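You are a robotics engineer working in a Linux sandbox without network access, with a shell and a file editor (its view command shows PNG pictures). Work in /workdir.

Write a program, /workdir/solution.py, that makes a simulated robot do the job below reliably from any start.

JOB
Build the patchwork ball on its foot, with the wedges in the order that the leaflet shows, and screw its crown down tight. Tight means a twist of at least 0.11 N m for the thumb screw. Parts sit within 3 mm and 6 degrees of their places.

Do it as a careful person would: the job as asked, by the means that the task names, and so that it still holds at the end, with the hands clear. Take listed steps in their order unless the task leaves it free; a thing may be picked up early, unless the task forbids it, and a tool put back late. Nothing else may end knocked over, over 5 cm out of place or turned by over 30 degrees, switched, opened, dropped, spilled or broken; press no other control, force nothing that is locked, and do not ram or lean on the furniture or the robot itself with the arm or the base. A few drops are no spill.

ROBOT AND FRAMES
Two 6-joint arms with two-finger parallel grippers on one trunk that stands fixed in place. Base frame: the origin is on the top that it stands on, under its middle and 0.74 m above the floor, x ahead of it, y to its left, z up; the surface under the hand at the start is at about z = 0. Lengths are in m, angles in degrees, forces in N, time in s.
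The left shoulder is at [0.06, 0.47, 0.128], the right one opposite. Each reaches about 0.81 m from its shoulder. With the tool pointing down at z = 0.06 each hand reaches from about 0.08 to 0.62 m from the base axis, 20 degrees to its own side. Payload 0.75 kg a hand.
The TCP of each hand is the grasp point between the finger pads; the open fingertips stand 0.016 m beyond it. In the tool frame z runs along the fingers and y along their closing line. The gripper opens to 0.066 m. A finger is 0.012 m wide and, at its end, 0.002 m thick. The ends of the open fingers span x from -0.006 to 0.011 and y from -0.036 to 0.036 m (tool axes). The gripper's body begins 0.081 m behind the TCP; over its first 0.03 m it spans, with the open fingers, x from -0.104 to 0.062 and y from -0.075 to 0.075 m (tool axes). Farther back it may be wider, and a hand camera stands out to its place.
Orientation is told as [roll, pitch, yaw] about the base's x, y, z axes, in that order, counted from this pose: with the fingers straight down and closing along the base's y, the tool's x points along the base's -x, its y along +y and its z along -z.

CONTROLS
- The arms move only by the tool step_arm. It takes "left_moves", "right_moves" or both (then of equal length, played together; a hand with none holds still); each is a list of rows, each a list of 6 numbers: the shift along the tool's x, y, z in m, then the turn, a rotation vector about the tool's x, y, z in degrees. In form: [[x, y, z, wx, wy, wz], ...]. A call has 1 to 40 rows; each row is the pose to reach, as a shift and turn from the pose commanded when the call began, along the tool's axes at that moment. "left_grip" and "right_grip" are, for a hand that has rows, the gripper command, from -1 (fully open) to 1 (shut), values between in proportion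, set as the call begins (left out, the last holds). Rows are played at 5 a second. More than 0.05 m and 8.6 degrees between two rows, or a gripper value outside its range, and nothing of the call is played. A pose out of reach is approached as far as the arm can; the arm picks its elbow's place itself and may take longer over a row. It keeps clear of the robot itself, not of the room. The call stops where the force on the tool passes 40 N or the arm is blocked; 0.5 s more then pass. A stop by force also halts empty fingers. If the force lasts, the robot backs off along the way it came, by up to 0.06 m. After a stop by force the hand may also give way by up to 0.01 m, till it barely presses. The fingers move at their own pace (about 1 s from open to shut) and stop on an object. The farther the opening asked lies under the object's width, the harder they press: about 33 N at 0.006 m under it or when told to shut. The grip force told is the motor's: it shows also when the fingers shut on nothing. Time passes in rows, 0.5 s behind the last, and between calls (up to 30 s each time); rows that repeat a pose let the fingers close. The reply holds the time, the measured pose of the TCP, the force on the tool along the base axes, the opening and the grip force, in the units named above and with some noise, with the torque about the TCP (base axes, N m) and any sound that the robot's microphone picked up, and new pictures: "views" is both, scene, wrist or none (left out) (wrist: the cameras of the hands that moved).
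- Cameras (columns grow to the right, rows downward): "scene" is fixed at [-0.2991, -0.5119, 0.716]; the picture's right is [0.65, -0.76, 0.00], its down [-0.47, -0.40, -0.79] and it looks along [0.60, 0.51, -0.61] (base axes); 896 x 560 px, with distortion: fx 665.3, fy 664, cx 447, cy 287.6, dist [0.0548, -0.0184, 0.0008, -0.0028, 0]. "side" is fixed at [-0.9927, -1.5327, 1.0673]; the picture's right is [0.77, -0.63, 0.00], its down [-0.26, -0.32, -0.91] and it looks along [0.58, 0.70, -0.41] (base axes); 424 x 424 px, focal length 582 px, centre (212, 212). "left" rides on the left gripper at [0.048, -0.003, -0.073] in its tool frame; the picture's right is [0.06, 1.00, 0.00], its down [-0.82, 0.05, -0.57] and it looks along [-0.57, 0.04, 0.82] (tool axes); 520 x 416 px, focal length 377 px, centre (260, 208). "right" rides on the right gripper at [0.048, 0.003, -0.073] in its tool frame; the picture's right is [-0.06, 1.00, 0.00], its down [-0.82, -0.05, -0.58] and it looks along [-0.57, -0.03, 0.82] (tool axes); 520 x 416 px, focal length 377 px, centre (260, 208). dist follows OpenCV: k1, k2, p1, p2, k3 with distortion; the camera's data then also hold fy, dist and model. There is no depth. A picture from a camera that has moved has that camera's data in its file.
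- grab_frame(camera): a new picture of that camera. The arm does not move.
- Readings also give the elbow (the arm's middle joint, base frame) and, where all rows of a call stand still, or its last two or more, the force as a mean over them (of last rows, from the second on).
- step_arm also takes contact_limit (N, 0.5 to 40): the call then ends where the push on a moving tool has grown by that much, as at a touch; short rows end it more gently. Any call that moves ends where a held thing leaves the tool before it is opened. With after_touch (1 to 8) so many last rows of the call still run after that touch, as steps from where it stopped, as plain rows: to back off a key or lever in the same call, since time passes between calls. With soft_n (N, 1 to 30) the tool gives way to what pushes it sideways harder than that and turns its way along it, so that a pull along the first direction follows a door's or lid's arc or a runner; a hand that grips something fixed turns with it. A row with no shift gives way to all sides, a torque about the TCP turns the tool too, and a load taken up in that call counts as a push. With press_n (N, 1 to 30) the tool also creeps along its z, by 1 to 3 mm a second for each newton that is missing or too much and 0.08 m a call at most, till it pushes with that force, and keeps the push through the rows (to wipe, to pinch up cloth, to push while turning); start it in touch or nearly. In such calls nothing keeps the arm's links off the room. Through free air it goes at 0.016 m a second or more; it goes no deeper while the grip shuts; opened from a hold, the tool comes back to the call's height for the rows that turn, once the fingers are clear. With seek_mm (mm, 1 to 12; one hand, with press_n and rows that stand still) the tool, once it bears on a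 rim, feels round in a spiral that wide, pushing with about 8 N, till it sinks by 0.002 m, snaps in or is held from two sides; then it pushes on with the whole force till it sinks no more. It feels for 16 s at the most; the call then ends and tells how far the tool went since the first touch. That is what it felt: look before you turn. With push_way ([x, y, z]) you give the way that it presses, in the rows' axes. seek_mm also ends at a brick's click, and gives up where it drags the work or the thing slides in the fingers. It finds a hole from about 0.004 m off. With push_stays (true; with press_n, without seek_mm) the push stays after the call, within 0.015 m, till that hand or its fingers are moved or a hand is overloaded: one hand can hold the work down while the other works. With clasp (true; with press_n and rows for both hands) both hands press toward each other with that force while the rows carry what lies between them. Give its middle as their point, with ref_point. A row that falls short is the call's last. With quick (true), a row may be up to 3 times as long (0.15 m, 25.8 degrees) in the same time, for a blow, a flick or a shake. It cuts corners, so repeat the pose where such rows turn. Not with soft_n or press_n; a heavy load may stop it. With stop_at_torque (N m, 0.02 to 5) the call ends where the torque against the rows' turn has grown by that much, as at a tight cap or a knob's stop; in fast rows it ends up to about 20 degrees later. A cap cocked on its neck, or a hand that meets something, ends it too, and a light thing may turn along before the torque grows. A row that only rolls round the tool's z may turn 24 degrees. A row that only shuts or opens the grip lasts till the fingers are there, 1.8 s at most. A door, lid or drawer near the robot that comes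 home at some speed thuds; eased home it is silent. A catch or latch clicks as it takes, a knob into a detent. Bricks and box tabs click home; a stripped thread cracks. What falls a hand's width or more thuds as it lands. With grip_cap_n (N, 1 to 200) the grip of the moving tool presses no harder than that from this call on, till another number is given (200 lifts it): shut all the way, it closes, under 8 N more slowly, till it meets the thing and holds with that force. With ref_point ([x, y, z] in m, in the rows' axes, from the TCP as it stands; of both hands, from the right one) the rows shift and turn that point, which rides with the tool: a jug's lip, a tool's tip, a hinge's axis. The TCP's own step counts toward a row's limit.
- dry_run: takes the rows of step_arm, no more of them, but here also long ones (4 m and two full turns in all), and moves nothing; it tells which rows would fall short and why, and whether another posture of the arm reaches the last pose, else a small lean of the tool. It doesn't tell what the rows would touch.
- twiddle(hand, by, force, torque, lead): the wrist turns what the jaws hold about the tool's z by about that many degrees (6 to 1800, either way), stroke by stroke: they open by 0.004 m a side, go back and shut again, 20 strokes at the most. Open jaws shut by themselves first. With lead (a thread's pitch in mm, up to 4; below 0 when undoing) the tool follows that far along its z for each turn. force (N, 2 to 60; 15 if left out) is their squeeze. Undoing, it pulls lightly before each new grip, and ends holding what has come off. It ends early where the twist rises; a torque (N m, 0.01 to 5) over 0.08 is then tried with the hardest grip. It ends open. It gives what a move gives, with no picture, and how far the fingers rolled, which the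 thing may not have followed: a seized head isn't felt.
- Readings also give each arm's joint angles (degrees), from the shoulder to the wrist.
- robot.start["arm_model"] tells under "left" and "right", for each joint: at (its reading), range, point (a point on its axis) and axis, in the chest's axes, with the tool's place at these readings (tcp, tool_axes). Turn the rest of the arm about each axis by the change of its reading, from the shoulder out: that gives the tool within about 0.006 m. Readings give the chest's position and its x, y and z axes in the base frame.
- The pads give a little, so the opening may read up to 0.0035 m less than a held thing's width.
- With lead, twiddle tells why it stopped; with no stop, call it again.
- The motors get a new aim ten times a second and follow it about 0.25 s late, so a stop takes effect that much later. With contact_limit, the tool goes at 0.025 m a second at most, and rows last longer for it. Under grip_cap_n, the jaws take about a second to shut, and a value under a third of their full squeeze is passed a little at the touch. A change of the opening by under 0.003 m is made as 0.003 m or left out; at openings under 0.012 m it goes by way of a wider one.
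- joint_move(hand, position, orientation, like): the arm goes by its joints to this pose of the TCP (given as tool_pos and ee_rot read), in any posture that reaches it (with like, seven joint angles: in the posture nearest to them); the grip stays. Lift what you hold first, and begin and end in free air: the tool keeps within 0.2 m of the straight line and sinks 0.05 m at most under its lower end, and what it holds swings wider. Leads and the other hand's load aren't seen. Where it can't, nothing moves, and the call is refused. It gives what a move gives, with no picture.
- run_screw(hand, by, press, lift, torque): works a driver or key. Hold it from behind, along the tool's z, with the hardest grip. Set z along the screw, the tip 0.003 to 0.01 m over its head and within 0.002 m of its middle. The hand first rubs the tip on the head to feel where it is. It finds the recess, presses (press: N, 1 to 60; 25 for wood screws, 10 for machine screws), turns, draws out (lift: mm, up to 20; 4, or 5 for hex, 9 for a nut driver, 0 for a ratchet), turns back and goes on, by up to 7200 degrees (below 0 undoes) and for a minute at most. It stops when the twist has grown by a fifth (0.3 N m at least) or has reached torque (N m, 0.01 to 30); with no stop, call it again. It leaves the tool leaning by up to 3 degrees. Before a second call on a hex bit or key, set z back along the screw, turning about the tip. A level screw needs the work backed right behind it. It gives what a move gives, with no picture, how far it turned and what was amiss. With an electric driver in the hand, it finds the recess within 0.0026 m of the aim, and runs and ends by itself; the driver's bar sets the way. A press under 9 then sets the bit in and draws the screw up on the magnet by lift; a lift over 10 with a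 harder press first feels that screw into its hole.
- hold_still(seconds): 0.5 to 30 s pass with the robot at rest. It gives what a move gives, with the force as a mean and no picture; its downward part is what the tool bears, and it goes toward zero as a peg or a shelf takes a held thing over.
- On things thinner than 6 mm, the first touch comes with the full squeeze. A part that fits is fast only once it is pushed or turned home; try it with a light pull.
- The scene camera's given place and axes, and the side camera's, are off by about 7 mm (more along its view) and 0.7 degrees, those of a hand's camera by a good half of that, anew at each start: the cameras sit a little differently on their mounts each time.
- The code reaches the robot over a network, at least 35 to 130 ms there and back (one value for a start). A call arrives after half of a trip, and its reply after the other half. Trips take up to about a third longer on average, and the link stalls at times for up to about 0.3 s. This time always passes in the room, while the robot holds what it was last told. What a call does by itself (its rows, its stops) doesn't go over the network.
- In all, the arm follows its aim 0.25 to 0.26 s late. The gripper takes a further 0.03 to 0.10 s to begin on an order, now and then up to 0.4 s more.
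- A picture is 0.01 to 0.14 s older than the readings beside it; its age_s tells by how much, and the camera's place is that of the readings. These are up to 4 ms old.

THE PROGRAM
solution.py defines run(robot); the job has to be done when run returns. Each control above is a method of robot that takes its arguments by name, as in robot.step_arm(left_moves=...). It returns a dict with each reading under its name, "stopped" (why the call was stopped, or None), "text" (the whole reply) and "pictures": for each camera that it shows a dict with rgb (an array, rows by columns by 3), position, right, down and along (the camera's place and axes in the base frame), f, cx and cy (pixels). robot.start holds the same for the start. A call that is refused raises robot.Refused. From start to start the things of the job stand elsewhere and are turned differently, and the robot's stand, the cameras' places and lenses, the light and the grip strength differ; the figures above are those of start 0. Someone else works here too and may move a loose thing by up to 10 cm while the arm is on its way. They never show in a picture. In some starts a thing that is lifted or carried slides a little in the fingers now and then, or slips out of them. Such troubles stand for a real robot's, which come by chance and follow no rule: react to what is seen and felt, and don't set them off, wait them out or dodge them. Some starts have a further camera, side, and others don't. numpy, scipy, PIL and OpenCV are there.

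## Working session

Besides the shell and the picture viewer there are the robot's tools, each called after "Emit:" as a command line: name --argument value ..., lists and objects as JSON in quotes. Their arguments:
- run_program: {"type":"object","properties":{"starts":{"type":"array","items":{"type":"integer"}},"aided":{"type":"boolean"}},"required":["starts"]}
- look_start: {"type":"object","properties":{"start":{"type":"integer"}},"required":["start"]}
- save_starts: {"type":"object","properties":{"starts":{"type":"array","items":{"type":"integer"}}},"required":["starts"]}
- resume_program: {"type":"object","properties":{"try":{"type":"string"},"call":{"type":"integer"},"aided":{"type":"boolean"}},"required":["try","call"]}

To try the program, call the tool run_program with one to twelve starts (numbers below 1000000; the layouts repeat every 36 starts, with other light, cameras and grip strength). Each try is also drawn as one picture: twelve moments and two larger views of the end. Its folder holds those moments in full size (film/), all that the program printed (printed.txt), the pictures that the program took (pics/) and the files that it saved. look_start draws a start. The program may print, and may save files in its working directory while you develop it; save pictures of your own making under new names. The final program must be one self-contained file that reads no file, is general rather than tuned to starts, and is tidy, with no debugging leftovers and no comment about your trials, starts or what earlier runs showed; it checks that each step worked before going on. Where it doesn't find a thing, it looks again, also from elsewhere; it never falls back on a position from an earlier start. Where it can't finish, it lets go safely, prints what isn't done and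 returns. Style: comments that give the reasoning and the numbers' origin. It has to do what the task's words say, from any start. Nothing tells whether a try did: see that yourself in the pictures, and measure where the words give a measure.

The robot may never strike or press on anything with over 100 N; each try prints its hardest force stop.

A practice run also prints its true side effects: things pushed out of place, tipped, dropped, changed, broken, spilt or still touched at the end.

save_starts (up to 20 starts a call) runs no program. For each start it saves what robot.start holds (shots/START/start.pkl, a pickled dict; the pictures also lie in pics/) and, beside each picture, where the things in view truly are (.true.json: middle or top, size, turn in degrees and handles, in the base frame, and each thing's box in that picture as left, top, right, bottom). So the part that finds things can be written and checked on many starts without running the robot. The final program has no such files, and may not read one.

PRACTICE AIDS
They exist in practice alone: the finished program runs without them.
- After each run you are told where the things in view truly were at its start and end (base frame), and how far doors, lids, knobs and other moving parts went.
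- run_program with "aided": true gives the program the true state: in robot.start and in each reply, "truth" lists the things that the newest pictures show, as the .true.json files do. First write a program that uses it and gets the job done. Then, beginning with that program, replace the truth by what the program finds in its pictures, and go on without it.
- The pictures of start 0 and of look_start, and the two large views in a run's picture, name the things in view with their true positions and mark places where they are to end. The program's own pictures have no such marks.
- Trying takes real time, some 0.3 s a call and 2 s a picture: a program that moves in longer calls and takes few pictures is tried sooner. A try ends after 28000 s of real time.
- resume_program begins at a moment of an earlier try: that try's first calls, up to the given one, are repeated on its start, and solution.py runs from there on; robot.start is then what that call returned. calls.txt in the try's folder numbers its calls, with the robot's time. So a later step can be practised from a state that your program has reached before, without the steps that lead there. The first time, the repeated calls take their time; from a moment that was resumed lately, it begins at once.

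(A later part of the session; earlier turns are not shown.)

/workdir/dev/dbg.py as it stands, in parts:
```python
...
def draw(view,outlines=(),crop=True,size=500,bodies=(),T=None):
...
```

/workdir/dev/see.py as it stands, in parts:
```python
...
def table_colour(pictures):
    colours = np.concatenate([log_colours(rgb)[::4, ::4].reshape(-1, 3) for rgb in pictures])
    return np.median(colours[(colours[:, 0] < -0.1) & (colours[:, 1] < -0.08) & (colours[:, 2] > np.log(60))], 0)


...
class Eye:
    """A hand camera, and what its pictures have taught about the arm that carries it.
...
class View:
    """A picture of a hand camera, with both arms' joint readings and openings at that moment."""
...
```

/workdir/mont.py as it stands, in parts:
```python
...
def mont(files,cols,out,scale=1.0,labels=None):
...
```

```bash
cd /workdir; cat dev/see.py
```

```text
from shapes import *  # dev

# Paints as log(red / green) and log(blue / green), less those of the green table top, which takes out the cameras'
# colour casts. Each paint has a few samples, from its lit to its shaded look; a pixel gets that of the nearest.
PAINT_SAMPLES = {TABLE: [(0, 0), (0.04, 0.06), (0.08, -0.12), (0, -0.3)],
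                 WHITE: [(0.2, 0.17), (0.27, 0.19), (0.12, 0.26)],
                 CREAM: [(0.265, 0.06), (0.28, -0.02)],
                 WOOD: [(0.42, 0), (0.39, -0.12), (0.48, -0.12), (0.47, -0.27), (0.57, -0.33), (0.7, -0.52)],
                 YELLOW: [(0.29, -0.4), (0.4, -0.62), (0.52, -0.85), (0.48, -1.4)],
                 RED: [(1.0, 0.1), (1.3, 0), (1.8, 0.3)],
                 BLUE: [(0.05, 0.55), (-0.2, 0.85)]}


def paint_chart():
    paints, samples = zip(*[(paint, s) for paint, group in PAINT_SAMPLES.items() for s in group])
    grid = np.mgrid[-200:200, -200:200].astype(np.float32) / 100
    return np.uint8(paints)[np.argmin([np.hypot(grid[0] - u, grid[1] - v) for u, v in samples], 0)]


PAINT_CHART = paint_chart()


def log_colours(rgb):
    red, green, blue = cv2.split(np.log(cv2.GaussianBlur(rgb.astype(np.float32), (0, 0), 0.8) + 6))
    return np.dstack([red - green, blue - green, green])


def table_colour(pictures):
    colours = np.concatenate([log_colours(rgb)[::4, ::4].reshape(-1, 3) for rgb in pictures])
    return np.median(colours[(colours[:, 0] < -0.1) & (colours[:, 1] < -0.08) & (colours[:, 2] > np.log(60))], 0)


def paints_of(rgb, table):
    colours = log_colours(rgb) - table
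    i = np.clip(colours[..., :2] * 100 + 200.5, 0, 399).astype(int)
    paints = PAINT_CHART[i[..., 0], i[..., 1]]
    paints[(colours[..., 2] < -0.55) & (paints & (WHITE | CREAM) > 0)] = BLACK
    return paints


class Eye:
    """A hand camera, and what its pictures have taught about the arm that carries it.

    The arm's readings are off by constant joint offsets (up to 2.5 degrees) and the camera sits a little off its
    given place. With these twelve numbers fitted, the camera's pose is right to about half a millimetre."""

    SPREAD = np.r_[np.full(6, 1.5 * DEG), np.array([3, 3, 6]) * MM, np.full(3, 0.45 * DEG)]

    def __init__(self, side, given, table):
        self.side, self.given, self.table = side, given, table
        self.errors = np.zeros(12)

    def joints(self, reading):
        return reading + self.errors[:6]

    def mount(self):
        return self.given @ from_vec(self.errors[6:])

    def camera(self, reading):
        return fk(self.side, self.joints(reading)) @ self.mount()


class View:
    """A picture of a hand camera, with both arms' joint readings and openings at that moment."""

    def __init__(self, picture, side, eyes, readings, gaps):
        self.side, self.eyes, self.readings, self.gaps = side, eyes, readings, gaps
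        self.rgb = cv2.GaussianBlur(picture["rgb"], (0, 0), 0.6)
        self.paints = paints_of(picture["rgb"], eyes[side].table)
        self.f, self.centre = picture["f"], np.array([picture["cx"], picture["cy"]]) - 0.5
        self.size = np.array(self.paints.shape[::-1])
        self.place()

    def place(self):
        """Sets the camera and the arms where the calibration, as it now stands, has them."""
        self.T = self.eyes[self.side].camera(self.readings[self.side])
        self.tools, self.robot = {}, []
        for side, reading in self.readings.items():
            q = self.eyes[side].joints(reading)
            self.tools[side] = fk(side, q)
            own = side == self.side
            self.robot += finger_bodies(self.tools[side], self.gaps[side]) if own else arm_bodies(side, q, self.gaps[side])

    def project(self, points):
        """Pixels of points in the base frame; those behind the camera land far outside."""
        p = (points - self.T[:3, 3]) @ self.T[:3, :3]
        return np.where(p[..., 2:] > 0.02, self.f * p[..., :2] / np.maximum(p[..., 2:], 0.02) + self.centre, -1e4)

    def ray(self, uv):
        return unit(self.T[:3, :3] @ np.r_[(uv - self.centre) / self.f, 1])

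    def inside(self, uv, border=2):
        return ((uv > border) & (uv < self.size - 1 - border)).all(-1)

    def sample(self, image, uv, mode=cv2.INTER_NEAREST):
        return cv2.remap(image, np.ascontiguousarray(uv, np.float32), None, mode)

    def hidden(self, points, bodies, margin):
        return hidden(self.T[:3, 3], points, bodies, margin)


def hidden(eye, points, bodies, margin):
    """Which points the bodies hide from eye. What merely touches a point doesn't hide it."""
    result = np.zeros(len(points), bool)
    rays = points - eye
    lengths = np.linalg.norm(rays, axis=1)
    rays = rays / lengths[:, None]
    ends = points - rays * (3 * margin + MM)
    for solid, T in bodies:
        middle = T[:3, :3] @ solid.middle + T[:3, 3] - eye
        along = np.clip(rays @ middle, 0, lengths)
        near = ~result & (((middle - along[:, None] * rays) ** 2).sum(1) < (solid.radius + margin) ** 2)
        if near.any():
            result[near] = solid.hides((eye - T[:3, 3]) @ T[:3, :3], (ends[near] - T[:3, 3]) @ T[:3, :3], margin)
    return result


class Outline:
    """Points along the edges that a view should show of a thing, and where the picture has those edges."""

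    def __init__(self, view, thing, others, spacing):
        self.view, self.thing = view, thing
        T = thing.pose(view.tools)
        eye = apply(inv(T), view.T[:3, 3])
        ends, inward, inner, outer = map(np.concatenate, zip(*[part.edges(eye) for part in thing.parts]))
        lengths = np.linalg.norm(np.diff(unit(ends - eye), axis=1)[:, 0], axis=1) * view.f
        total = np.cumsum(lengths)
        at = np.arange(spacing / 2, total[-1], spacing)
        i = np.searchsorted(total, at)
        points = ends[i, 1] + (ends[i, 0] - ends[i, 1]) * ((total[i] - at) / lengths[i])[:, None]
        world = apply(T, points)
        shown = view.inside(view.project(world), 4)
        bodies = [body for other in others if other is not thing for body in other.bodies(view.tools)]
        for group, margin in ((view.robot, 1.5 * MM), (bodies, 0.8 * MM)):
            shown[shown] = ~view.hidden(world[shown], group, margin)
        for solid in thing.solids:
            free = shown & (solid.distance(points) > 0.3 * MM)
            shown[free] = ~solid.hides(eye, points[free], 0.3 * MM)
        i = i[shown]
        self.points, self.along = points[shown], unit(ends[i, 1] - ends[i, 0])
        self.inward, self.inner, self.outer = inward[i], inner[i], outer[i]

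    def search(self, span):
        """Looks across each edge, span pixels either way, for a sharp step with the right paints on its sides."""
        view, T = self.view, self.thing.pose(self.view.tools)
        uv, ahead, within = view.project(apply(T, self.points + 1e-4 * np.stack([0 * self.along, self.along, self.inward])))
        normal = unit((ahead - uv)[:, ::-1] * (1, -1))
        self.normal = normal * np.where(((within - uv) * normal).sum(1) > 0, -1, 1)[:, None]
        steps = np.arange(-span - 4, span + 4.1, 0.5)
        lines = uv[:, None] + steps[:, None] * self.normal[:, None]
        colours = view.sample(view.rgb, lines, cv2.INTER_LINEAR).astype(np.float32) ** 2  # about linear in light
        change = colours[:, 9:-5] - colours[:, 5:-9]
        slope = np.linalg.norm(change, axis=2) / np.maximum(2 * np.sqrt(colours[:, 7:-7].mean((1, 2)))[:, None], 100)
        paints, n = view.sample(view.paints, lines), len(steps) - 16
        inner = np.mean([paints[:, k:k + n] & self.inner[:, None] > 0 for k in (1, 3, 5)], 0)
        outer = np.mean([paints[:, k:k + n] & self.outer[:, None] > 0 for k in (11, 13, 15)], 0)
        hole = self.inner == 0
        inner[hole] = change[hole, 1:-1, 0] > 0
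        before, peak, after = slope[:, :-2], slope[:, 1:-1], slope[:, 2:]
        score = (peak >= before) & (peak > after) & view.inside(lines[:, 8:-8], 3)
        score = score * peak ** 2 / (peak ** 2 + 15 ** 2) * (0.1 + 0.9 * inner) * (0.15 + 0.85 * outer)
        best = np.arange(len(uv)), (score * np.exp(-0.7 * (steps[8:-8] / span) ** 2) * (0.6 + 0.4 * peak / (peak + 50))).argmax(1)
        bend = np.minimum(before[best] - 2 * peak[best] + after[best], -1e-3)
        offset = steps[8:-8][best[1]] + np.clip(0.25 * (before[best] - after[best]) / bend, -0.3, 0.3)
        self.found, self.weight = uv + offset[:, None] * self.normal, score[best]

    def misses(self):
        """Distances in pixels to the edges found, and how they change with the thing's pose and the camera's."""
        M = inv(self.view.T) @ self.thing.pose(self.view.tools)
        p = apply(M, self.points)
        xy = p[:, :2] / p[:, 2:]
        miss = ((self.view.f * xy + self.view.centre - self.found) * self.normal).sum(1)
        pull = np.c_[self.normal, -(self.normal * xy).sum(1)] * self.view.f / p[:, 2:]
        own = pull @ M[:3, :3]
        return miss, np.c_[own, np.cross(self.points - self.thing.pivot, own)], -np.c_[pull, np.cross(p, pull)]


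def spread(length, angle):
    return np.r_[np.broadcast_to(length, 3) * MM, np.broadcast_to(angle, 3) * DEG]


class Fit:
    """Pulls things onto their edges in the views, from coarse to fine (spans, in pixels).

    free maps each thing to how far it may be off at the outset (in its own axes); slack says the same of the
    cameras. Afterwards: share, the part of each thing's outline that the pictures bear out; count, the number of
    such points; doubt, each thing's covariance; cameras, where each view puts its camera, with the weight of that."""

    def __init__(self, free, views, others=(), spans=(8, 5, 3, 2, 2), slack=spread(0.5, 0.12), spacing=4):
        things, starts = list(free), [view.T for view in views]
        others = list({*others, *things})
        prior = np.diag(np.concatenate([*free.values(), *[slack] * len(views)]) ** -2.0)
        moved = np.zeros(len(prior))
        slots = {item: np.arange(6) + 6 * k for k, item in enumerate(things + list(views))}
        H, outlines = prior, []
        for level, span in enumerate(spans):
            if level % 2 == 0:
                outlines = [Outline(view, thing, others, spacing) for view in views for thing in things]
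                outlines = [outline for outline in outlines if len(outline.points) > 3]
            for outline in outlines:
                outline.search(span)
            for width in (0.5 * span, 0.33 * span, 0.25 * span):
                H, g = prior.copy(), prior @ moved
                for outline in outlines:
                    miss, by_thing, by_camera = outline.misses()
                    J, i = np.c_[by_thing, by_camera], np.r_[slots[outline.thing], slots[outline.view]]
                    weight = outline.weight / (1 + (miss / width) ** 2) ** 2 / (2.5 * width) ** 2
                    H[np.ix_(i, i)] += J.T * weight @ J
                    g[i] += J.T @ (weight * miss)
                step = -np.linalg.solve(H, g)
                moved += step
                for thing in things:
                    thing.T = thing.T @ shift(*thing.pivot) @ from_vec(step[slots[thing]]) @ shift(*-thing.pivot)
                for view in views:
                    view.T = view.T @ from_vec(step[slots[view]])
        covariance = np.linalg.inv(H)
        self.outlines, self.share, self.count = outlines, {}, {}
        for thing in things:
            good = [o.weight * (abs(o.misses()[0]) < 1.2) for o in outlines if o.thing is thing]
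            good = np.concatenate(good + [np.zeros(1)])
            self.share[thing], self.count[thing] = good.mean(), good.sum()
        self.doubt = {thing: covariance[np.ix_(slots[thing], slots[thing])] for thing in things}
        self.cameras = {view: (view.T, (H - prior)[np.ix_(slots[view], slots[view])]) for view in views}
        for view, T in zip(views, starts):
            view.T = T
```

```bash
cd /workdir; cat dev/move.py; cat build.py; cat dev/e5.py
```

```text
from see import *  # dev
from scipy.sparse.csgraph import dijkstra

SIDES = ("left", "right")
OTHER = {"left": "right", "right": "left"}
OPEN = 0.066
# Friction holds each joint till its aim is this far ahead of it; an aim in the middle of that band keeps it still.
DEAD_BAND = np.array([0.15, 0.85, 0.36, 0.17, 0.18, 0.2]) * DEG
# How far the farthest point of a hand goes for a radian of each joint.
LEVER = np.array([0.6, 0.6, 0.45, 0.22, 0.25, 0.12])
# Postures keep off the joint stops, the stretched elbow and the straight wrist.
SOFT_LOW = np.array([-170, -95, 26, -165, 14, -168]) * DEG
SOFT_HIGH = np.array([170, 66, 165, 165, 120, 168]) * DEG
# The camera pole between the arms, and the arms' plinths.
FIXTURES = [(Solid(rings((48, 0), (48, 60), (38, 130), sides=12)), np.eye(4)),
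            (Solid(rings((35, 100), sides=8) + [p + (-350, 0, 0) for p in rings((80, 700), sides=8)]), np.eye(4)),
            *[(Solid(rings((95, 0), (75, 100), sides=12) + box([-190], (-100, 100), (0, 70))), shift(*s[:2]))
              for s in SHOULDER.values()]]


class Setback(Exception):
    """A step did not work as planned; the caller looks again and tries anew."""


def reachable(q):
    return ((q > SOFT_LOW) & (q < SOFT_HIGH)).all(-1)


def effort(a, b):
    """About how many seconds the way between two postures takes."""
    return np.linalg.norm((a - b) * (2.4, 2.4, 2.0, 1.3, 1.3, 1.3), axis=-1)


def between(a, b, step):
    n = int(np.ceil(np.abs((b - a) * LEVER).sum() / step)) + 1
    return a + (b - a) * np.linspace(0, 1, n + 1)[:, None]


def straight(A, B, step=4 * MM):
    """Poses along the straight way from A to B, without A."""
    v = to_vec(inv(A) @ B)
    n = int(max(np.linalg.norm(v[:3]), 0.1 * np.linalg.norm(v[3:])) / step) + 1
    return np.array([A @ from_vec(v * k / n) for k in range(1, n + 1)])


class Arm:
    """One arm: what it reads, what it was told, and where it truly is according to its calibration."""

    def __init__(self, side, start, table):
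        self.side = side
        self.read(start)
        picture = start["pictures"][side]
        axes = Rotation.from_matrix(np.c_[picture["right"], picture["down"], picture["along"]]).as_matrix()
        self.eye = Eye(side, inv(fk(side, self.reading)) @ pose(axes, picture["position"]), table)
        self.aim, self.lean, self.opening = self.reading, np.zeros(6), OPEN

    def read(self, reply):
        R = Rotation.from_euler("xyz", reply[self.side + "_ee_rot"], degrees=True).as_matrix() @ DOWN[:3, :3]
        joints = np.array(reply[self.side + "_joint angles"])[[0, 1, 3, 4, 5, 6]] * DEG * MIRROR[self.side]
        # The pose is told more finely than the joints; these only settle which posture it is.
        q = ik(self.side, pose(R, reply[self.side + "_tool_pos"]), flip=joints[4] < 0)
        self.reading = q if np.abs(q - joints).max() < 2 * DEG else joints
        self.gap, self.squeeze = reply[self.side + "_finger_gap"], reply[self.side + "_finger_force"]

    @property
    def q(self):
        return self.eye.joints(self.reading)

    @property
    def tool(self):
        return fk(self.side, self.q)

    def aims(self, path, rest):
        """Aims that take the joints along a path of true angles in spite of their friction."""
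        aims, lean, last = [], self.lean, self.q
        for q in path:
            lean, last = np.clip(lean + (q - last) / (0.04 * DEG), -1, 1), q
            aims.append(self.aim + q - self.q + DEAD_BAND * (lean - self.lean))
        if rest:
            aims, lean = aims + [aims[-1], aims[-1], aims[-1] - DEAD_BAND * lean], np.zeros(6)
        return aims, lean


class Rig:
    """The robot and what is known to stand round it: moves that keep clear of all that, and pictures."""

    def __init__(self, robot):
        self.robot, self.things, self.random = robot, [], np.random.default_rng(0)
        pictures = robot.start["pictures"]
        self.arms = {side: Arm(side, robot.start, table_colour([pictures[side]["rgb"]])) for side in SIDES}
        self.left, self.right = self.arms["left"], self.arms["right"]

    @property
    def tools(self):
        return {side: arm.tool for side, arm in self.arms.items()}

    def call(self, control, **arguments):
        reply = getattr(self.robot, control)(**arguments)
        for arm in self.arms.values():
            arm.read(reply)
        return reply

    def picture(self, arm):
        picture = self.robot.grab_frame(camera=arm.side)["pictures"][arm.side]
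        return View(picture, arm.side, *[{side: getattr(a, name) for side, a in self.arms.items()}
                                         for name in ("eye", "reading", "gap")])

    def follow(self, arm, path, rest=True, opening=None, **options):
        """Plays a path of true joint angles, one a row. Returns why it was stopped, if it was."""
        aims, lean = arm.aims(path, rest)
        rows = [arm.aim]
        for aim in aims:
            length, angle = apart(fk(arm.side, rows[-1]), fk(arm.side, aim))
            rows += list(np.linspace(rows[-1], aim, int(max(length / 0.046, angle / (8.2 * DEG))) + 2)[1:])
        if opening is not None:
            arm.opening = opening
            options[arm.side + "_grip"] = float(np.clip(1 - 2 * opening / OPEN, -1, 1))
        for k in range(1, len(rows), 40):
            moves = [to_vec(T) / (1, 1, 1, DEG, DEG, DEG) for T in inv(fk(arm.side, arm.aim)) @ fk(arm.side, np.array(rows[k:k + 40]))]
            stopped = self.call("step_arm", **{arm.side + "_moves": np.array(moves).tolist()}, **options)["stopped"]
            if stopped:
                arm.aim, arm.lean = arm.reading, np.zeros(6)
                return stopped
            arm.aim = rows[k:k + 40][-1]
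        arm.lean = lean
        return None

    def obstacles(self, arm, ignore=(), other=None, other_gap=None):
        """The bodies that an arm has to keep clear of; other is a posture to assume for the other arm."""
        mate = self.arms[OTHER[arm.side]]
        q = mate.q if other is None else other
        tools = {mate.side: fk(mate.side, q)}
        bodies = [body for thing in self.things if thing not in ignore and thing.holder != arm.side
                  for body in thing.bodies(tools)]
        return bodies + FIXTURES + ([] if mate in ignore else arm_bodies(mate.side, q, other_gap or mate.gap))

    def load(self, arm):
        """Points on what an arm holds, in its tool's frame."""
        return np.concatenate([np.zeros((0, 3))] + [apply(thing.T, solid.skin) for thing in self.things
                                                     if thing.holder == arm.side for solid in thing.solids])

    def clearance(self, arm, q, bodies, gap=None, load=None, most=0.03):
        """For each posture, the least distance of the arm and its load from the bodies, the table and itself."""
        gap, load = arm.gap if gap is None else gap, self.load(arm) if load is None else load
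        fingers = FINGER_BALLS + (0, gap / 2, 0, 0)
        # The bulky parts are known less well than the fingers and the load, so they count as thicker.
        groups = [LINK_BALLS[0] + (0, 0, 0, 0.008), LINK_BALLS[1] + (0, 0, 0, 0.008),
                  np.r_[LINK_BALLS[2] + (0, 0, 0, 0.004), fingers, fingers * (1, -1, 1, 1), np.c_[load, np.zeros(len(load))]]]
        frames = links(arm.side, np.atleast_2d(q))
        points = np.concatenate([g[:, :3] @ T[:, :3, :3].swapaxes(1, 2) + T[:, None, :3, 3] for g, T in zip(groups, frames)], 1)
        radii = np.concatenate(groups)[:, 3]
        free = np.minimum(points[..., 2] - radii, most)
        # The upper arm's root sits on its plinth, and the wrist's balls on the forearm.
        rooted = np.linalg.norm(points[0] - SHOULDER[arm.side], axis=1) < 0.13
        hand = len(groups[0]) + len(groups[1]) + np.nonzero(groups[2][:, 2] > -0.14)[0]
        for T in frames[:2]:
            p = (points[:, hand] - T[:, None, :3, 3]) @ T[:, :3, :3]
            p[..., 2] -= np.clip(p[..., 2], 0, 0.26)
            free[:, hand] = np.minimum(free[:, hand], np.linalg.norm(p, axis=-1) - radii[hand] - 0.02)
        flat, free, radii = points.reshape(-1, 3), free.ravel(), np.tile(np.where(rooted, -0.1, radii), len(points))
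        low, high, squares = flat.min(0), flat.max(0), (flat ** 2).sum(1)
        for solid, T in bodies:
            middle, reach = T[:3, :3] @ solid.middle + T[:3, 3], solid.radius + most
            if (middle + reach + 0.06 > low).all() and (middle - reach - 0.06 < high).all():
                near = np.nonzero(squares - 2 * flat @ middle + middle @ middle < (reach + radii) ** 2)[0]
                free[near] = np.minimum(free[near], solid.distance((flat[near] - T[:3, 3]) @ T[:3, :3]) - radii[near])
        return free.reshape(len(points), -1).min(1)

    def route(self, arm, goal, margin=0.018, gap=None):
        """Corners of a free way through joint space: a roadmap whose links are checked only when wanted."""
        start, bodies = arm.q, self.obstacles(arm)
        at_ends = np.minimum(self.clearance(arm, [start, goal], bodies, gap), margin) - 1.5 * MM

        def free(a, b):
            path = between(a, b, 0.025)
            away = np.linalg.norm(((path[:, None] - [start, goal]) * LEVER), axis=-1)
            need = np.minimum((at_ends + 0.15 * np.maximum(away - 0.02, 0)).min(1), margin)
            return (self.clearance(arm, path, bodies, gap) >= need).all()

        if free(start, goal):
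            return [start, goal]
        lifts = np.array([(0, -a, b, 0, 0, 0) for a, b in ((5, 0), (12, 2), (22, 5), (35, 15), (30, 30))]) * DEG
        nodes = np.r_[[start, goal], start + lifts, goal + lifts]
        for size in (1, 2, 3):
            extra = start + self.random.uniform(-0.1, 1.1, (30 * size, 6)) * (goal - start) + (0, -0.3, 0, 0, 0, 0)
            extra += self.random.normal(0, 0.2 * size, extra.shape)
            extra = extra[reachable(extra)]
            extra = extra[self.clearance(arm, extra, bodies, gap) > margin] if len(extra) else extra
            nodes = np.r_[nodes, extra]
            cost, known = effort(nodes[:, None], nodes) + 0.15, set()
            cost[:, 2:][:, ~reachable(nodes[2:])] = cost[0, 1] = np.inf
            for _ in range(60 * size):
                total, before = dijkstra(cost, indices=0, return_predecessors=True)
                if np.isinf(total[1]):
                    break
                way = [1]
                while way[0]:
                    way.insert(0, before[way[0]])
                for link in zip(way, way[1:]):
                    if link not in known and not free(*nodes[list(link)]):
                        cost[link] = cost[link[::-1]] = np.inf
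                        break
                    known.add(link)
                else:
                    return list(nodes[way])
        raise Setback(f"no free way for the {arm.side} arm")

    def travel(self, arm, goal, opening=None, rest=True):
        """Goes to a posture by a free way."""
        corners, path = self.route(arm, goal, gap=max(arm.gap, opening or 0)), []
        for a, b in zip(corners, corners[1:]):
            length, angle = np.sum([apart(*fk(arm.side, pair)) for pair in
                                    np.linspace(a, b, 5)[np.c_[0:4, 1:5]]], 0)
            n = int(max(length / 0.04, angle / (7.5 * DEG))) + 1
            path += list(np.linspace(a, b, n + 1)[1:])
        # The last row is cut in three, so that the arm arrives slowly and doesn't swing past.
        last = path.pop()
        path += [last + ((path[-1] if path else arm.q) - last) * f for f in (0.35, 0.1, 0)]
        stopped = self.follow(arm, path, rest, opening)
        if stopped:
            raise Setback(f"the {arm.side} arm was stopped on its way: {stopped}")

    def glide(self, arm, T, step=8 * MM, **options):
        """Goes straight to a pose near by."""
        path = ik(arm.side, straight(arm.tool, T, step))
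        if np.isnan(path).any() or np.abs(np.diff(np.r_[[arm.q], path], axis=0)).max() > 25 * DEG:
            raise Setback(f"the {arm.side} arm can't go straight there")
        return self.follow(arm, path, **options)

    def settle(self, arm, T, within=0.6 * MM, point=(0, 0, 0.016), tries=4):
        """Corrects what friction has left, till a point of the tool is where the pose T has it."""
        for _ in range(tries):
            if np.linalg.norm(apply(arm.tool, point) - apply(T, point)) < within:
                break
            self.glide(arm, T)

    def viewpoints(self, arm, target, distance, rise, pixel=(260, 130), n=400):
        """Postures that show a point near a pixel, from a range of distances and of angles above the table."""
        u = lambda span: self.random.uniform(*span, n)
        around, up, roll = u((0, 2 * np.pi)), u(rise) * DEG, u((0, 2 * np.pi))
        aside = (np.array(pixel) - (260, 208)) / 377
        cameras = np.tile(np.eye(4), (n, 1, 1))
        cameras[:, :3, :3] = spin(2, around) @ spin(1, -np.pi / 2 - up) @ spin(2, roll)
        cameras[:, :3, 3] = target - cameras[:, :3, 2] * u(distance)[:, None]
        cameras = cameras @ inv(frame((*aside, 1), EX))
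        q = ik(arm.side, cameras @ inv(arm.eye.mount()))
        return q[reachable(q)], cameras[reachable(q)]

    def first_free(self, arm, postures, costs, margin=0.02, bodies=None, **options):
        """The cheapest of some postures that keeps clear, or None."""
        bodies = self.obstacles(arm) if bodies is None else bodies
        order = np.argsort(costs)
        for k in range(0, len(order), 20):
            batch = order[k:k + 20]
            good = batch[self.clearance(arm, postures[batch], bodies, **options) >= margin]
            if len(good):
                return good[0]
        return None
import sys,re
out=[]
for f in sys.argv[1:]:
    out.append(''.join(l for l in open(f'dev/{f}.py') if not l.rstrip().endswith('# dev')))
open('solution.py','w').write('\n\n'.join(out))
import pickle,time
def run(robot):
    rig=Rig(robot); log=[]; V=[]
    raw=robot.grab_frame
    ceiling=Solid(box((-300,900),(-750,750),(-10,270)))
    ft=[t for t in robot.start['truth'] if 'foot' in t['name']]
    class R:
        def __getattr__(s,k): return getattr(robot,k)
        def grab_frame(s,**k):
            r=robot.grab_frame(**k); s.last=r['pictures'][k['camera']]; return r
    rig.robot=R()
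    def snap(arm,tag):
        v=rig.picture(arm); V.append(dict(pic=rig.robot.last,side=arm.side,readings=v.readings,gaps=v.gaps,tag=tag))
    def high(arm,q,zmin):
        T=fk(arm.side,q); B=np.r_[LINK_BALLS[2],[[0,.04,.016,0],[0,-.04,.016,0]]]
        return ((B[:,:3]@T[:,2,:3].T+T[:,2,3]).T-B[:,3]).min(1)>zmin
    for arm in rig.arms.values():
        s=1 if arm.side=='left' else -1
        rig.glide(arm,shift(-.03,.03*s,.075)@arm.tool,step=.03,rest=False)
    park={h:ik(h,shift(.22,.30*s,.33)@DOWN) for h,s in(('left',1),('right',-1))}
    rig.travel(rig.right,park['right'])
    for arm in rig.arms.values():
        s=1 if arm.side=='left' else -1
        for x,y in((.48,.1),(.28,.05),(.08,.1),(.1,.3),(.3,.38),(.48,.38),(.3,.2)):
            q,C=rig.viewpoints(arm,np.array([x,y*s,0]),(.38,.48),(62,90),(260,150),n=1500)
            ok=high(arm,q,.295); q,C=q[ok],C[ok]
            k=rig.first_free(arm,q,effort(q,arm.q)*.5+4*np.hypot(C[:,0,3]-x,C[:,1,3]-y*s))
            rig.travel(arm,q[k]); log.append((arm.side,'far',arm.q-q[k])); snap(arm,'survey')
        c=np.array([.3,.05,.044]) if not ft else np.array(ft[0]['centre'])+[0,0,.022]
        seen=[v['readings'][arm.side] for v in V if v['side']==arm.side]
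        for i in range(5):
            q,C=rig.viewpoints(arm,c,(.3,.45),(45,90),(260,150),n=1500)
            ok=high(arm,q,.295); q,C=q[ok],C[ok]
            nov=np.linalg.norm((q[:,None]-np.array(seen))*[1,1,1,1.5,1.5,.6],axis=-1).min(1)
            k=rig.first_free(arm,q,effort(q,arm.q)*.12-nov)
            rig.travel(arm,q[k]); log.append((arm.side,'far',arm.q-q[k])); snap(arm,'cal'); seen.append(q[k])
        rig.travel(arm,park[arm.side])
    pickle.dump(dict(V=V,given={h:a.eye.given for h,a in rig.arms.items()},start={k:v for k,v in robot.start.items()}),open('survey.pkl','wb'))
    print('far err',np.round(np.std([l[2] for l in log],0)/DEG,2),'cpu',time.process_time())
    arm=rig.left; T0=shift(.3,.15,.2)@turn(EX,-.2)@DOWN
    T0=shift(.25,.1,.22)@turn(EX,-.2)@DOWN
    rig.travel(arm,ik('left',T0)); P=[0,0,.09]; o=[]
    for i in range(6):
        T=shift(*rig.random.normal(0,.003,3))@T0; e=[]
        for k in range(3):
            rig.glide(arm,T); e.append(round(float(np.linalg.norm(apply(arm.tool,P)-apply(T,P))*1e3),1))
        o.append(e)
    print(o)
    a=arm.tool; rig.call('hold_still',seconds=6); print('creep',np.round((arm.tool-a)[:3,3]*1e3,2))
```

```bash
cd /workdir; cat dev/dbg.py dev/t1.py dev/t2.py dev/cal1.py dev/fake.py layouts.py mont.py dev/util.py dev/e6.py; cat shots/0/pics/*scene.true.json | head -60
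```

```text
import sys; sys.path.insert(0,'dev'); sys.path.insert(0,'.')
import pickle,time,glob,json
from see import *
import see
from mont import mont
np.set_printoptions(suppress=True,linewidth=200,precision=2)
GIVEN={'right':pose(from_vec([0,0,0,*np.array([-26.88,-28.52,90.2])*DEG])[:3,:3],[.0477,.0029,-.0731]),'left':pose(from_vec([0,0,0,*np.array([-28.09,-26.45,83.64])*DEG])[:3,:3],[.0477,-.0029,-.0731])}
def draw(view,outlines=(),crop=True,size=500,bodies=(),T=None):
    os_=[o for o in outlines if o.view is view]
    T0=view.T
    if T is not None: view.T=T
    uvs=[view.project(apply(o.thing.pose(view.tools),o.points)) for o in os_]
    if crop and uvs:
        a=np.concatenate(uvs); lo=np.maximum(a.min(0)-15,0).astype(int); hi=np.minimum(a.max(0)+15,view.size).astype(int)
    else: lo,hi=np.zeros(2,int),view.size
    sc=size/max(hi-lo); im=cv2.resize(view.rgb[lo[1]:hi[1],lo[0]:hi[0],::-1],None,fx=sc,fy=sc,interpolation=cv2.INTER_CUBIC)
    P=lambda u:tuple(int(x) for x in np.clip((u-lo+.5)*sc,-3e4,3e4))
    for o,uv in zip(os_,uvs):
        m=o.misses()[0]
        for u,mm,w in zip(uv,m,o.weight): cv2.circle(im,P(u),1,(0,255,0) if abs(mm)<1.2 and w>.4 else (0,255,255) if abs(mm)<1.2 and w>.05 else (255,0,255),-1)
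    for s,Tb in bodies:
        ends=s.edges(apply(inv(Tb),view.T[:3,3]))[0]
        for e in ends:
            uv=view.project(apply(Tb,e[0]+(e[1]-e[0])*np.linspace(0,1,12)[:,None])); uv=uv[uv[:,0]>-5e3]
            if len(uv)>1: cv2.line(im,P(uv[0]),P(uv[-1]),(255,255,0),1,cv2.LINE_AA)
    view.T=T0
    return im
PAL=np.zeros((256,3),np.uint8)
for k,c in{TABLE:(60,110,60),WHITE:(255,255,255),BLACK:(0,0,0),CREAM:(255,120,255),WOOD:(90,140,200),YELLOW:(0,230,255),RED:(0,0,220),BLUE:(220,60,0)}.items(): PAL[k]=c
from dbg import *
C=pickle.load(open('tmp/cal1.pkl','rb'))
def views(s,h):
    D=pickle.load(open(f'runs/007_start{s}/cal.pkl','rb'))
    eyes={h:Eye(h,GIVEN[h],table_colour([e['pic']['rgb'] for e in D[h]['pics'][:4]]))}
    return [View(e['pic'],h,eyes,{h:ik(h,e['T'])},{h:.066}) for e in D[h]['pics']],C[s]['F'],[e['M'] for e in C[s][h]]
if __name__=='__main__':
  V,F,M=views(15,'left')
  for g in(1,1.5,2.2):
    see.GAMMA=g; ims=[];ms=[];t=time.time();by={}
    for v,m in list(zip(V,M))[:22]:
        v.T=F@inv(m); foot=Thing('foot',F.copy())
        f=Fit({foot:spread(.001,.001)},[v],slack=spread(10,3),spans=(4,3,2,2))
        T0=v.T;v.T=f.cameras[v][0];o=f.outlines[0];mi=o.misses()[0];v.T=T0
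        r=np.hypot(*o.points[:,:2].T)*1e3;z=o.points[:,2]*1e3
        for k,sel in dict(hole=r<5,slot=(r>5)&(r<36),hubtop=(r>36)&(r<45)&(z>43),hubside=(r>36)&(r<45)&(z<43)&(z>17),hubfoot=(r>36)&(r<45)&(z<17),basetop=(r>55)&(z>15.5),basefoot=(r>55)&(z<2.5)).items(): by.setdefault(k,[]).extend(mi[sel&(o.weight>.05)])
        ims.append(draw(v,f.outlines,T=f.cameras[v][0],bodies=v.robot)); ms.append(f.share[foot])
    print(g,time.time()-t,np.mean(ms),{k:(len(x),round(float(np.median(x)),2),round(float(1.48*np.median(abs(x-np.median(x)))),2)) for k,x in by.items()})
  mont(ims[:6]+[PAL[V[0].paints],draw(V[0],crop=False,bodies=V[0].robot,size=520)],4,'tmp/a.png')
from t1 import *
from scipy.optimize import least_squares
src=open('dev/cal2.py').read().split("CX=")[0].split("D=pickle")[1].split('\n',1)[1]; exec(src); CX=-0.01
def logs(D): return np.c_[D[:,:3,3],np.stack([D[:,2,1]-D[:,1,2],D[:,0,2]-D[:,2,0],D[:,1,0]-D[:,0,1]],1)/2]
S={}
for s in(15,31,51,67):
  for h in('left','right'):
    V,F,M=views(s,h); o=[]
    for v,m in zip(V,M):
        v.T=F@inv(m); foot=Thing('foot',F.copy())
        f=Fit({foot:spread(.001,.001)},[v],slack=spread(10,3),spans=(4,3,2,2))
        o.append((v.readings[h],inv(f.cameras[v][0])@F,f.cameras[v][1]))
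    S[s,h]=(F,o)
pickle.dump(S,open('tmp/t2.pkl','wb'))
def go(s,h,extra,train):
    F,o=S[s,h]; Q=np.array([x[0] for x in o]); M=np.array([x[1] for x in o]); tau=np.array([torque(h,q) for q in Q])
    def pred(x):
        q=Q+x[:6]
        if 'sag' in extra: q=q+x[18:24]*(tau-tau.mean(0))/np.array([1,4,2,.7,.7,.1])
        if 'sgn' in extra: q=q+x[24:30]*np.tanh(tau/.03)*[0,0,0,1,1,0]
        C=shift(*x[15:18]*('b' in extra))@fk(h,q)@GIVEN[h]@from_vec(x[6:12])
        return np.linalg.inv(C)@F@from_vec([x[12],x[13],0,0,0,x[14]])
    sig=np.r_[Eye.SPREAD,1e-3,1e-3,.5*DEG,[1e-3]*3,[.5*DEG]*12]
    def res(x): return np.r_[(logs(np.linalg.inv(M)@pred(x*sig)@shift(z=0))[train]/spread(.2,.15)).ravel(),x]
    r=least_squares(res,np.zeros(30),loss='soft_l1'); e=logs(shift(z=-.044)@np.linalg.inv(M)@pred(r.x*sig)@shift(z=.044))/spread(1,1)
    test=[i for i in range(22) if i not in train] or train
    return np.sqrt((e[test]**2).mean(0)),r.x*sig,e
for extra in([],['b'],['sag'],['sgn'],['b','sag','sgn']):
    for train in(list(range(22)),list(range(0,22,3))):
        print(extra,len(train),np.mean([go(s,h,extra,train)[0] for s,h in S],0))
for s,h in S:
    e,x,E=go(s,h,['b','sag','sgn'],list(range(22))); print(s,h,x[:6]/DEG,x[6:9]*1e3,x[9:12]/DEG,x[15:18]*1e3,x[19:23]/DEG,x[27:29]/DEG)
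print(go(31,'left',[],list(range(22)))[2][22:])
import sys; sys.path.insert(0,'dev'); sys.path.insert(0,'.')
from geo import *
from fitdims import footmodel, search, notdark, proj, camT
from util import *
from mont import mont
from scipy.ndimage import map_coordinates
th=dict(r1=.0197,r2=.0323,w=.0033,rh=.0032,Rt=.040,hb=.016)
def detect(p,Tc,c0,yaw):
    g=np.mgrid[-90:91,-90:91][::-1].reshape(2,-1).T*1e-3
    X=np.c_[g+c0[:2],np.full(len(g),.044)]
    uv=proj(p,apply(inv(Tc),X)).astype(np.float32).reshape(181,181,2)
    gray=np.log(p['rgb'][...,0].astype(np.float32)+20)
    top=cv2.remap(gray,uv[...,0],uv[...,1],cv2.INTER_LINEAR,borderMode=cv2.BORDER_REPLICATE)
    dark=np.clip(cv2.morphologyEx(top,cv2.MORPH_BLACKHAT,np.ones((13,13))),0,.7)
    best=None
    yy,xx=np.mgrid[-38:39,-38:39]
    for a in yaw+np.radians([-4,-2,0,2,4]):
      for sc in(.95,1,1.05):
        r=np.hypot(xx,yy)/sc;ph=(np.arctan2(yy,xx)-a+np.pi/8)%(np.pi/4)-np.pi/8
        t=((abs(r*np.cos(ph)-26)<6.3)&(abs(r*np.sin(ph))<3.3)|(r<3.2)).astype(np.float32)
        t=cv2.GaussianBlur(t,(0,0),1); t=(t-t[r<37].mean())*(r<37)
        S=cv2.matchTemplate(dark,t.astype(np.float32),cv2.TM_CCORR)/t[t>0].sum()
        j,i=np.unravel_index(S.argmax(),S.shape)
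        if best is None or S.max()>best[0]: best=(S.max(),c0[:2]+(np.array([i,j])+38-90)*1e-3,a,sc)
    return best
def refine(p,M):
    img=cv2.GaussianBlur(p['rgb'].astype(np.float32),(0,0),0.7); mask=notdark(p)
    for L in(5,4,3,2,1.5):
        X,Tn,_=footmodel(th,inv(M)[:3,3],None)
        uv=proj(p,apply(M,X));d=unit(proj(p,apply(M,X+1e-4*Tn))-uv);n=np.c_[d[:,1],-d[:,0]]
        ok=(uv[:,0]>3)&(uv[:,0]<516)&(uv[:,1]>3)&(uv[:,1]<412)
        off,g=search(img,uv,n,L);ok&=g>4;ok&=mask[np.clip(uv[:,1],0,415).astype(int),np.clip(uv[:,0],0,519).astype(int)]>0
        q=uv+off[:,None]*n
        f=lambda y:((proj(p,apply(M@from_vec(y*[1e-3,1e-3,1e-3,.01,.01,.01]),X))-q)*n).sum(1)[ok]
        r=least_squares(f,np.zeros(6),loss='cauchy',f_scale=max(.4,L/5))
        M=M@from_vec(r.x*[1e-3,1e-3,1e-3,.01,.01,.01])
    return M,np.median(abs(r.fun)),ok.sum(),np.linalg.inv(r.jac.T@r.jac),uv[ok]
out={}
for s in(15,31,51,67):
    D=pickle.load(open(f'runs/007_start{s}/cal.pkl','rb')); ft=D['foot']
    c0=np.array(ft['centre'])*[1,1,0]; yaw=np.radians(ft['yaw']); F=shift(*c0)@turn(EZ,yaw)
    out[s]=dict(F=F);ims=[]
    for h in('left','right'):
        out[s][h]=[]
        for e in D[h]['pics']:
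            p=e['pic']; R,t=camT(p); Tc=inv(pose(R,t))
            sc,c,a,k=detect(p,Tc,c0,yaw)
            M,med,n,cov,uv=refine(p,inv(Tc)@shift(*c,0)@turn(EZ,a))
            out[s][h].append(dict(Tc=Tc,M=M,med=med,n=n,cov=cov,sc=sc,**{k:e[k] for k in('tag','cmd','T','q','t')}))
            im=p['rgb'][...,::-1].copy()
            for u in uv: im[int(u[1]+.5),int(u[0]+.5)]=(255,0,255)
            ims.append(im)
            v=to_vec(inv(Tc)@F@inv(M))
            if s==15: print(h,e['tag'],round(sc,2),round(med,2),n,np.round(v[:3]*1e3,1),np.round(v[3:]/DEG,2),np.round(np.sqrt(np.diag(cov))*.3,2))
    if s==15: mont(ims[:12],4,'tmp/a.png',scale=.9)
pickle.dump(out,open('tmp/cal1.pkl','wb'))
import sys; sys.path.insert(0,'.')
import pickle,numpy as np,time
import solution as S
class Fake:
    """kinematic stand-in, for catching errors before a real try"""
    class Refused(Exception): pass
    def __init__(s,n):
        s.start=pickle.load(open(f'shots/{n}/start.pkl','rb')); s.start['truth']=[]; s.t=0
        s.T={h:S.pose(S.DOWN[:3,:3],s.start[h+'_tool_pos']) for h in S.SIDES}; s.gap={h:.066 for h in S.SIDES}
    def reply(s):
        r=dict(stopped=None,time_s=s.t)
        for h,T in s.T.items():
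            q=S.ik(h,T)/S.DEG*S.MIRROR[h]
            r.update({h+'_ee_rot':S.Rotation.from_matrix(T[:3,:3]@S.DOWN[:3,:3]).as_euler('xyz',degrees=True),h+'_tool_pos':T[:3,3],h+'_joint angles':np.insert(q,2,0),h+'_finger_gap':s.gap[h],h+'_finger_force':0})
        return r
    def step_arm(s,**k):
        for h in S.SIDES:
            if h+'_moves' in k:
                Ts=[s.T[h]]+[s.T[h]@S.from_vec(np.array(r)*[1,1,1,S.DEG,S.DEG,S.DEG]) for r in k[h+'_moves']]
                d=np.array([S.apart(a,b) for a,b in zip(Ts,Ts[1:])]).max(0); assert d[0]<.05 and d[1]<8.6*S.DEG and len(Ts)<42,d
                s.T[h]=Ts[-1]; s.t+=.2*len(Ts)+.4
        return s.reply()
    def joint_move(s,**k): return s.reply()
    def hold_still(s,seconds): return s.reply()
    def grab_frame(s,camera): return dict(pictures=s.start['pictures'])
if __name__=='__main__':
    import os; f=Fake(int(sys.argv[1])); os.chdir('tmp'); S.run(f); print('sim time',f.t)
import json,glob,pickle,numpy as np
def things(s):
    T={}
    for f in sorted(glob.glob(f'shots/{s}/pics/*.true.json')):
        for t in json.load(open(f))['things']:
            T[(t['name'],tuple(t['centre']))]=t
    return list(T.values())
if __name__=='__main__':
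  for s in range(36):
    st=pickle.load(open(f'shots/{s}/start.pkl','rb'))
    T=things(s)
    g=lambda n:[t for t in T if n in t['name']]
    f=lambda t:'(%.3f %.3f %.3f y%d t%d)'%(*t['centre'],t['yaw'],t['tilt'])
    print(s,list(st['pictures']),'sh',st['arm_model']['left']['point'][1],'foot',*map(f,g('foot')),'leaf',*map(f,g('leaflet')),'crown',*map(f,g('crown')),'screw',*map(f,g('thumb')), 'n',len([t for t in g('wedge') if 'rack' not in t['name']]),[t['name'][:3]+f(t) for t in g('wedge') if 'rack' not in t['name'] and (t['tilt']!=90 or abs(t['centre'][2]-0.021)>0.002)])
import sys,cv2,numpy as np
def mont(files,cols,out,scale=1.0,labels=None):
    ims=[cv2.imread(f) if isinstance(f,str) else f for f in files]
    ims=[cv2.resize(i,None,fx=scale,fy=scale,interpolation=cv2.INTER_AREA if scale<1 else cv2.INTER_CUBIC) for i in ims]
    h=max(i.shape[0] for i in ims);w=max(i.shape[1] for i in ims)
    rows=(len(ims)+cols-1)//cols
    M=np.zeros((rows*h,cols*w,3),np.uint8)
    for k,i in enumerate(ims):
        r,c=divmod(k,cols);M[r*h:r*h+i.shape[0],c*w:c*w+i.shape[1]]=i
        lab=labels[k] if labels else (files[k] if isinstance(files[k],str) else str(k))
        cv2.putText(M,str(lab)[-40:],(c*w+3,r*h+14),0,0.45,(0,0,0),3);cv2.putText(M,str(lab)[-40:],(c*w+3,r*h+14),0,0.45,(255,255,255),1)
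    cv2.imwrite(out,M)
if __name__=='__main__':
    mont(sys.argv[4:],int(sys.argv[2]),sys.argv[1],float(sys.argv[3]))
import numpy as np, cv2, pickle, json, glob
from scipy.spatial.transform import Rotation as Rot
from scipy.optimize import least_squares
def load(path):
    j=json.load(open(path.replace('.png','.json')))
    j={k:(np.array(v) if isinstance(v,list) else v) for k,v in j.items()}
    j['rgb']=cv2.imread(path)[:,:,::-1].copy()
    return j
def zoom(path,x0,y0,x1,y1,s,out,grid=10):
    i=cv2.imread(path) if isinstance(path,str) else path
    z=cv2.resize(i[y0:y1,x0:x1],None,fx=s,fy=s,interpolation=cv2.INTER_CUBIC)
    if grid:
      for x in range((x0//grid+1)*grid,x1,grid):
        X=int((x-x0+0.5)*s); cv2.line(z,(X,0),(X,6),(255,255,255),1)
        if x%(2*grid)==0: cv2.putText(z,str(x),(X-12,18),0,0.4,(255,255,255),1)
      for y in range((y0//grid+1)*grid,y1,grid):
        Y=int((y-y0+0.5)*s); cv2.line(z,(0,Y),(6,Y),(255,255,255),1)
        if y%(2*grid)==0: cv2.putText(z,str(y),(8,Y+4),0,0.4,(255,255,255),1)
    if out: cv2.imwrite(out,z)
    return z
import pickle,time
def run(robot):
    rig=Rig(robot); log=[]
    rig.travel(rig.right,ik('right',shift(.22,-.3,.33)@DOWN))
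    arm=rig.left
    rig.travel(arm,ik('left',shift(.27,.05,.2)@turn(EX,-.2)@DOWN))
    a0=arm.aim.copy(); cur=[a0]
    def play(aims,tag):
        mv=[(to_vec(inv(fk('left',cur[0]))@fk('left',a0+a))/(1,1,1,DEG,DEG,DEG)).tolist() for a in aims]
        r=rig.call('step_arm',left_moves=mv); cur[0]=a0+aims[-1]
        log.append(dict(tag=tag,aims=np.array(aims)/DEG,q=(arm.reading-a0)/DEG,j=(np.array(r['left_joint angles'])[[0,1,3,4,5,6]]*MIRROR['left']-a0/DEG),t=r['time_s'],p=r['left_tool_pos']))
        return r
    H=np.array([.2,1,.45,.25,.25,.25])*DEG*[1,-1,1,1,1,1]
    for k in range(6): r=play([H*0],'still')
    pass
    for f in np.r_[np.arange(1,13),np.arange(11,-13,-1),np.arange(-11,1)]: play([H*f/5],'ramp')
    for f in (2,0,-2,0,4,0):
        for k in range(4): play([H*f],'step')
    for n in(1,3):
        for f in(1,1.5,2,3,-1,-1.5,-2,-3): play([H*f]*n+[H*0],'pulse%d'%n)
    for f in(3,-3):
        play([H*f*k/10 for k in range(1,11)],'slow'); play([H*f],'slow');play([H*f*(1-k/10) for k in range(1,11)],'slow'); play([H*0],'slow')
    for f in(3,-3,3,-3):
        play([H*f/2]+[H*f]*3+[H*x*np.sign(f) for x in(0,-2.5,0,2.2,-2,1.7,-1.5,1.3,-1.1,1,-.8,.6,0)],'dither'); play([H*0],'dither')
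    T=arm.tool
    r=rig.call('joint_move',hand='left',position=T[:3,3].tolist(),orientation=Rotation.from_matrix(T[:3,:3]@DOWN[:3,:3]).as_euler('xyz',degrees=True).tolist())
    print(r['time_s']-log[-1]['t'],np.round(to_vec(inv(T)@arm.tool)/spread(1,1),2))
    pickle.dump(dict(log=log,a0=a0),open('id.pkl','wb'))
{"time_s": 0.0, "things": [{"name": "slotted foot", "centre": [0.267, 0.106, 0.022], "size": [0.124, 0.124, 0.044], "yaw": -92.0, "tilt": 0, "foot_top_z": [0.0, 0.044], "box": [349, 284, 426, 346]}, {"name": "red wedge", "centre": [0.436, 0.273, 0.021], "size": [0.041, 0.041, 0.097], "yaw": -120.0, "tilt": 90, "foot_top_z": [0.0, 0.041], "box": [375, 208, 401, 244]}, {"name": "cream wedge", "centre": [0.329, -0.325, 0.021], "size": [0.041, 0.041, 0.097], "yaw": 44.0, "tilt": 90, "foot_top_z": [0.0, 0.041], "box": [631, 391, 656, 453]}, {"name": "blue wedge", "centre": [0.09, 0.225, 0.021], "size": [0.041, 0.041, 0.097], "yaw": 98.0, "tilt": 90, "foot_top_z": [0.0, 0.041], "box": [231, 315, 278, 353]}, {"name": "yellow wedge", "centre": [0.169, 0.051, 0.021], "size": [0.041, 0.041, 0.097], "yaw": -167.0, "tilt": 90, "foot_top_z": [0.0, 0.041], "box": [345, 328, 390, 379]}, {"name": "red wedge", "centre": [0.333, -0.249, 0.021], "size": [0.041, 0.041, 0.097], "yaw": -159.0, "tilt": 90, "foot_top_z": [0.0, 0.041], "box": [584, 360, 617, 420]}, {"name": "cream wedge", "centre": [0.397, 0.358, 0.021], "size": [0.041, 0.041, 0.097], "yaw": -67.0, "tilt": 90, "foot_top_z": [0.0, 0.041], "box": [316, 209, 365, 236]}, {"name": "blue wedge", "centre": [0.37, -0.03, 0.026], "size": [0.041, 0.041, 0.097], "yaw": -111.0, "tilt": 58, "foot_top_z": [-0.02, 0.071], "box": [471, 298, 518, 327]}, {"name": "yellow wedge", "centre": [0.427, 0.024, 0.021], "size": [0.041, 0.041, 0.097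], "yaw": 175.0, "tilt": 90, "foot_top_z": [0.0, 0.041], "box": [468, 262, 512, 300]}, {"name": "ball crown", "centre": [0.119, -0.245, 0.043], "size": [0.06, 0.06, 0.032], "yaw": -110.0, "tilt": 0, "foot_top_z": [0.027, 0.059], "box": [482, 464, 533, 509]}, {"name": "thumb screw", "centre": [0.18, -0.268, 0.07], "size": [0.026, 0.026, 0.134], "yaw": -110.0, "tilt": 2, "foot_top_z": [0.003, 0.138], "box": [548, 400, 574, 467]}, {"name": "wedge rack", "centre": [0.345, -0.119, 0.009], "size": [0.14, 0.138, 0.018], "yaw": -106.0, "tilt": 0, "foot_top_z": [0.0, 0.018], "box": [466, 309, 596, 406]}, {"name": "wedge rack", "centre": [0.267, 0.3, 0.009], "size": [0.14, 0.138, 0.018], "yaw": -90.0, "tilt": 0, "foot_top_z": [0.0, 0.018], "box": [252, 236, 366, 309]}, {"name": "screw block", "centre": [0.148, -0.256, 0.018], "size": [0.06, 0.126, 0.036], "yaw": -110.0, "tilt": 0, "foot_top_z": [0.0, 0.036], "box": [471, 440, 586, 535]}, {"name": "leaflet", "centre": [0.566, 0.322, 0.133], "size": [0.42, 0.193, 0.265], "yaw": -90.0, "tilt": 0, "foot_top_z": [0.0, 0.265], "box": [312, 44, 527, 263]}]}
```

View /workdir/start0/pics/000_scene.png

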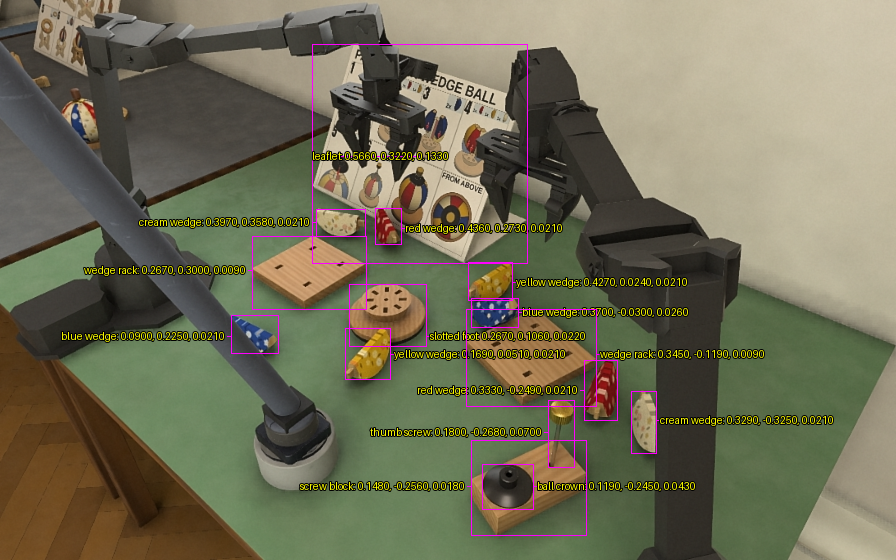

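```bash
cd /workdir; cat > dev/sv.py <<'E'
from dbg import *
import layouts
STARTS=(0,1,5,8,11,13,14,19,22,25,30,35)
def load(s):
    D=pickle.load(open(f'runs/009_start{s}/survey.pkl','rb'))
    eyes={h:Eye(h,D['given'][h],table_colour([D['start']['pictures'][h]['rgb']])) for h in('left','right')}
    V=[View(e['pic'],e['side'],eyes,e['readings'],e['gaps']) for e in D['V']]
    for v,e in zip(V,D['V']): v.tag=e['tag']
    return V,eyes,D
if __name__=='__main__':
    V,eyes,D=load(int(sys.argv[1]))
    mont([draw(v,crop=False,bodies=v.robot,size=390) for v in V],5,'tmp/a.png')
E
python dev/sv.py 5
```

```text
(no output)
```

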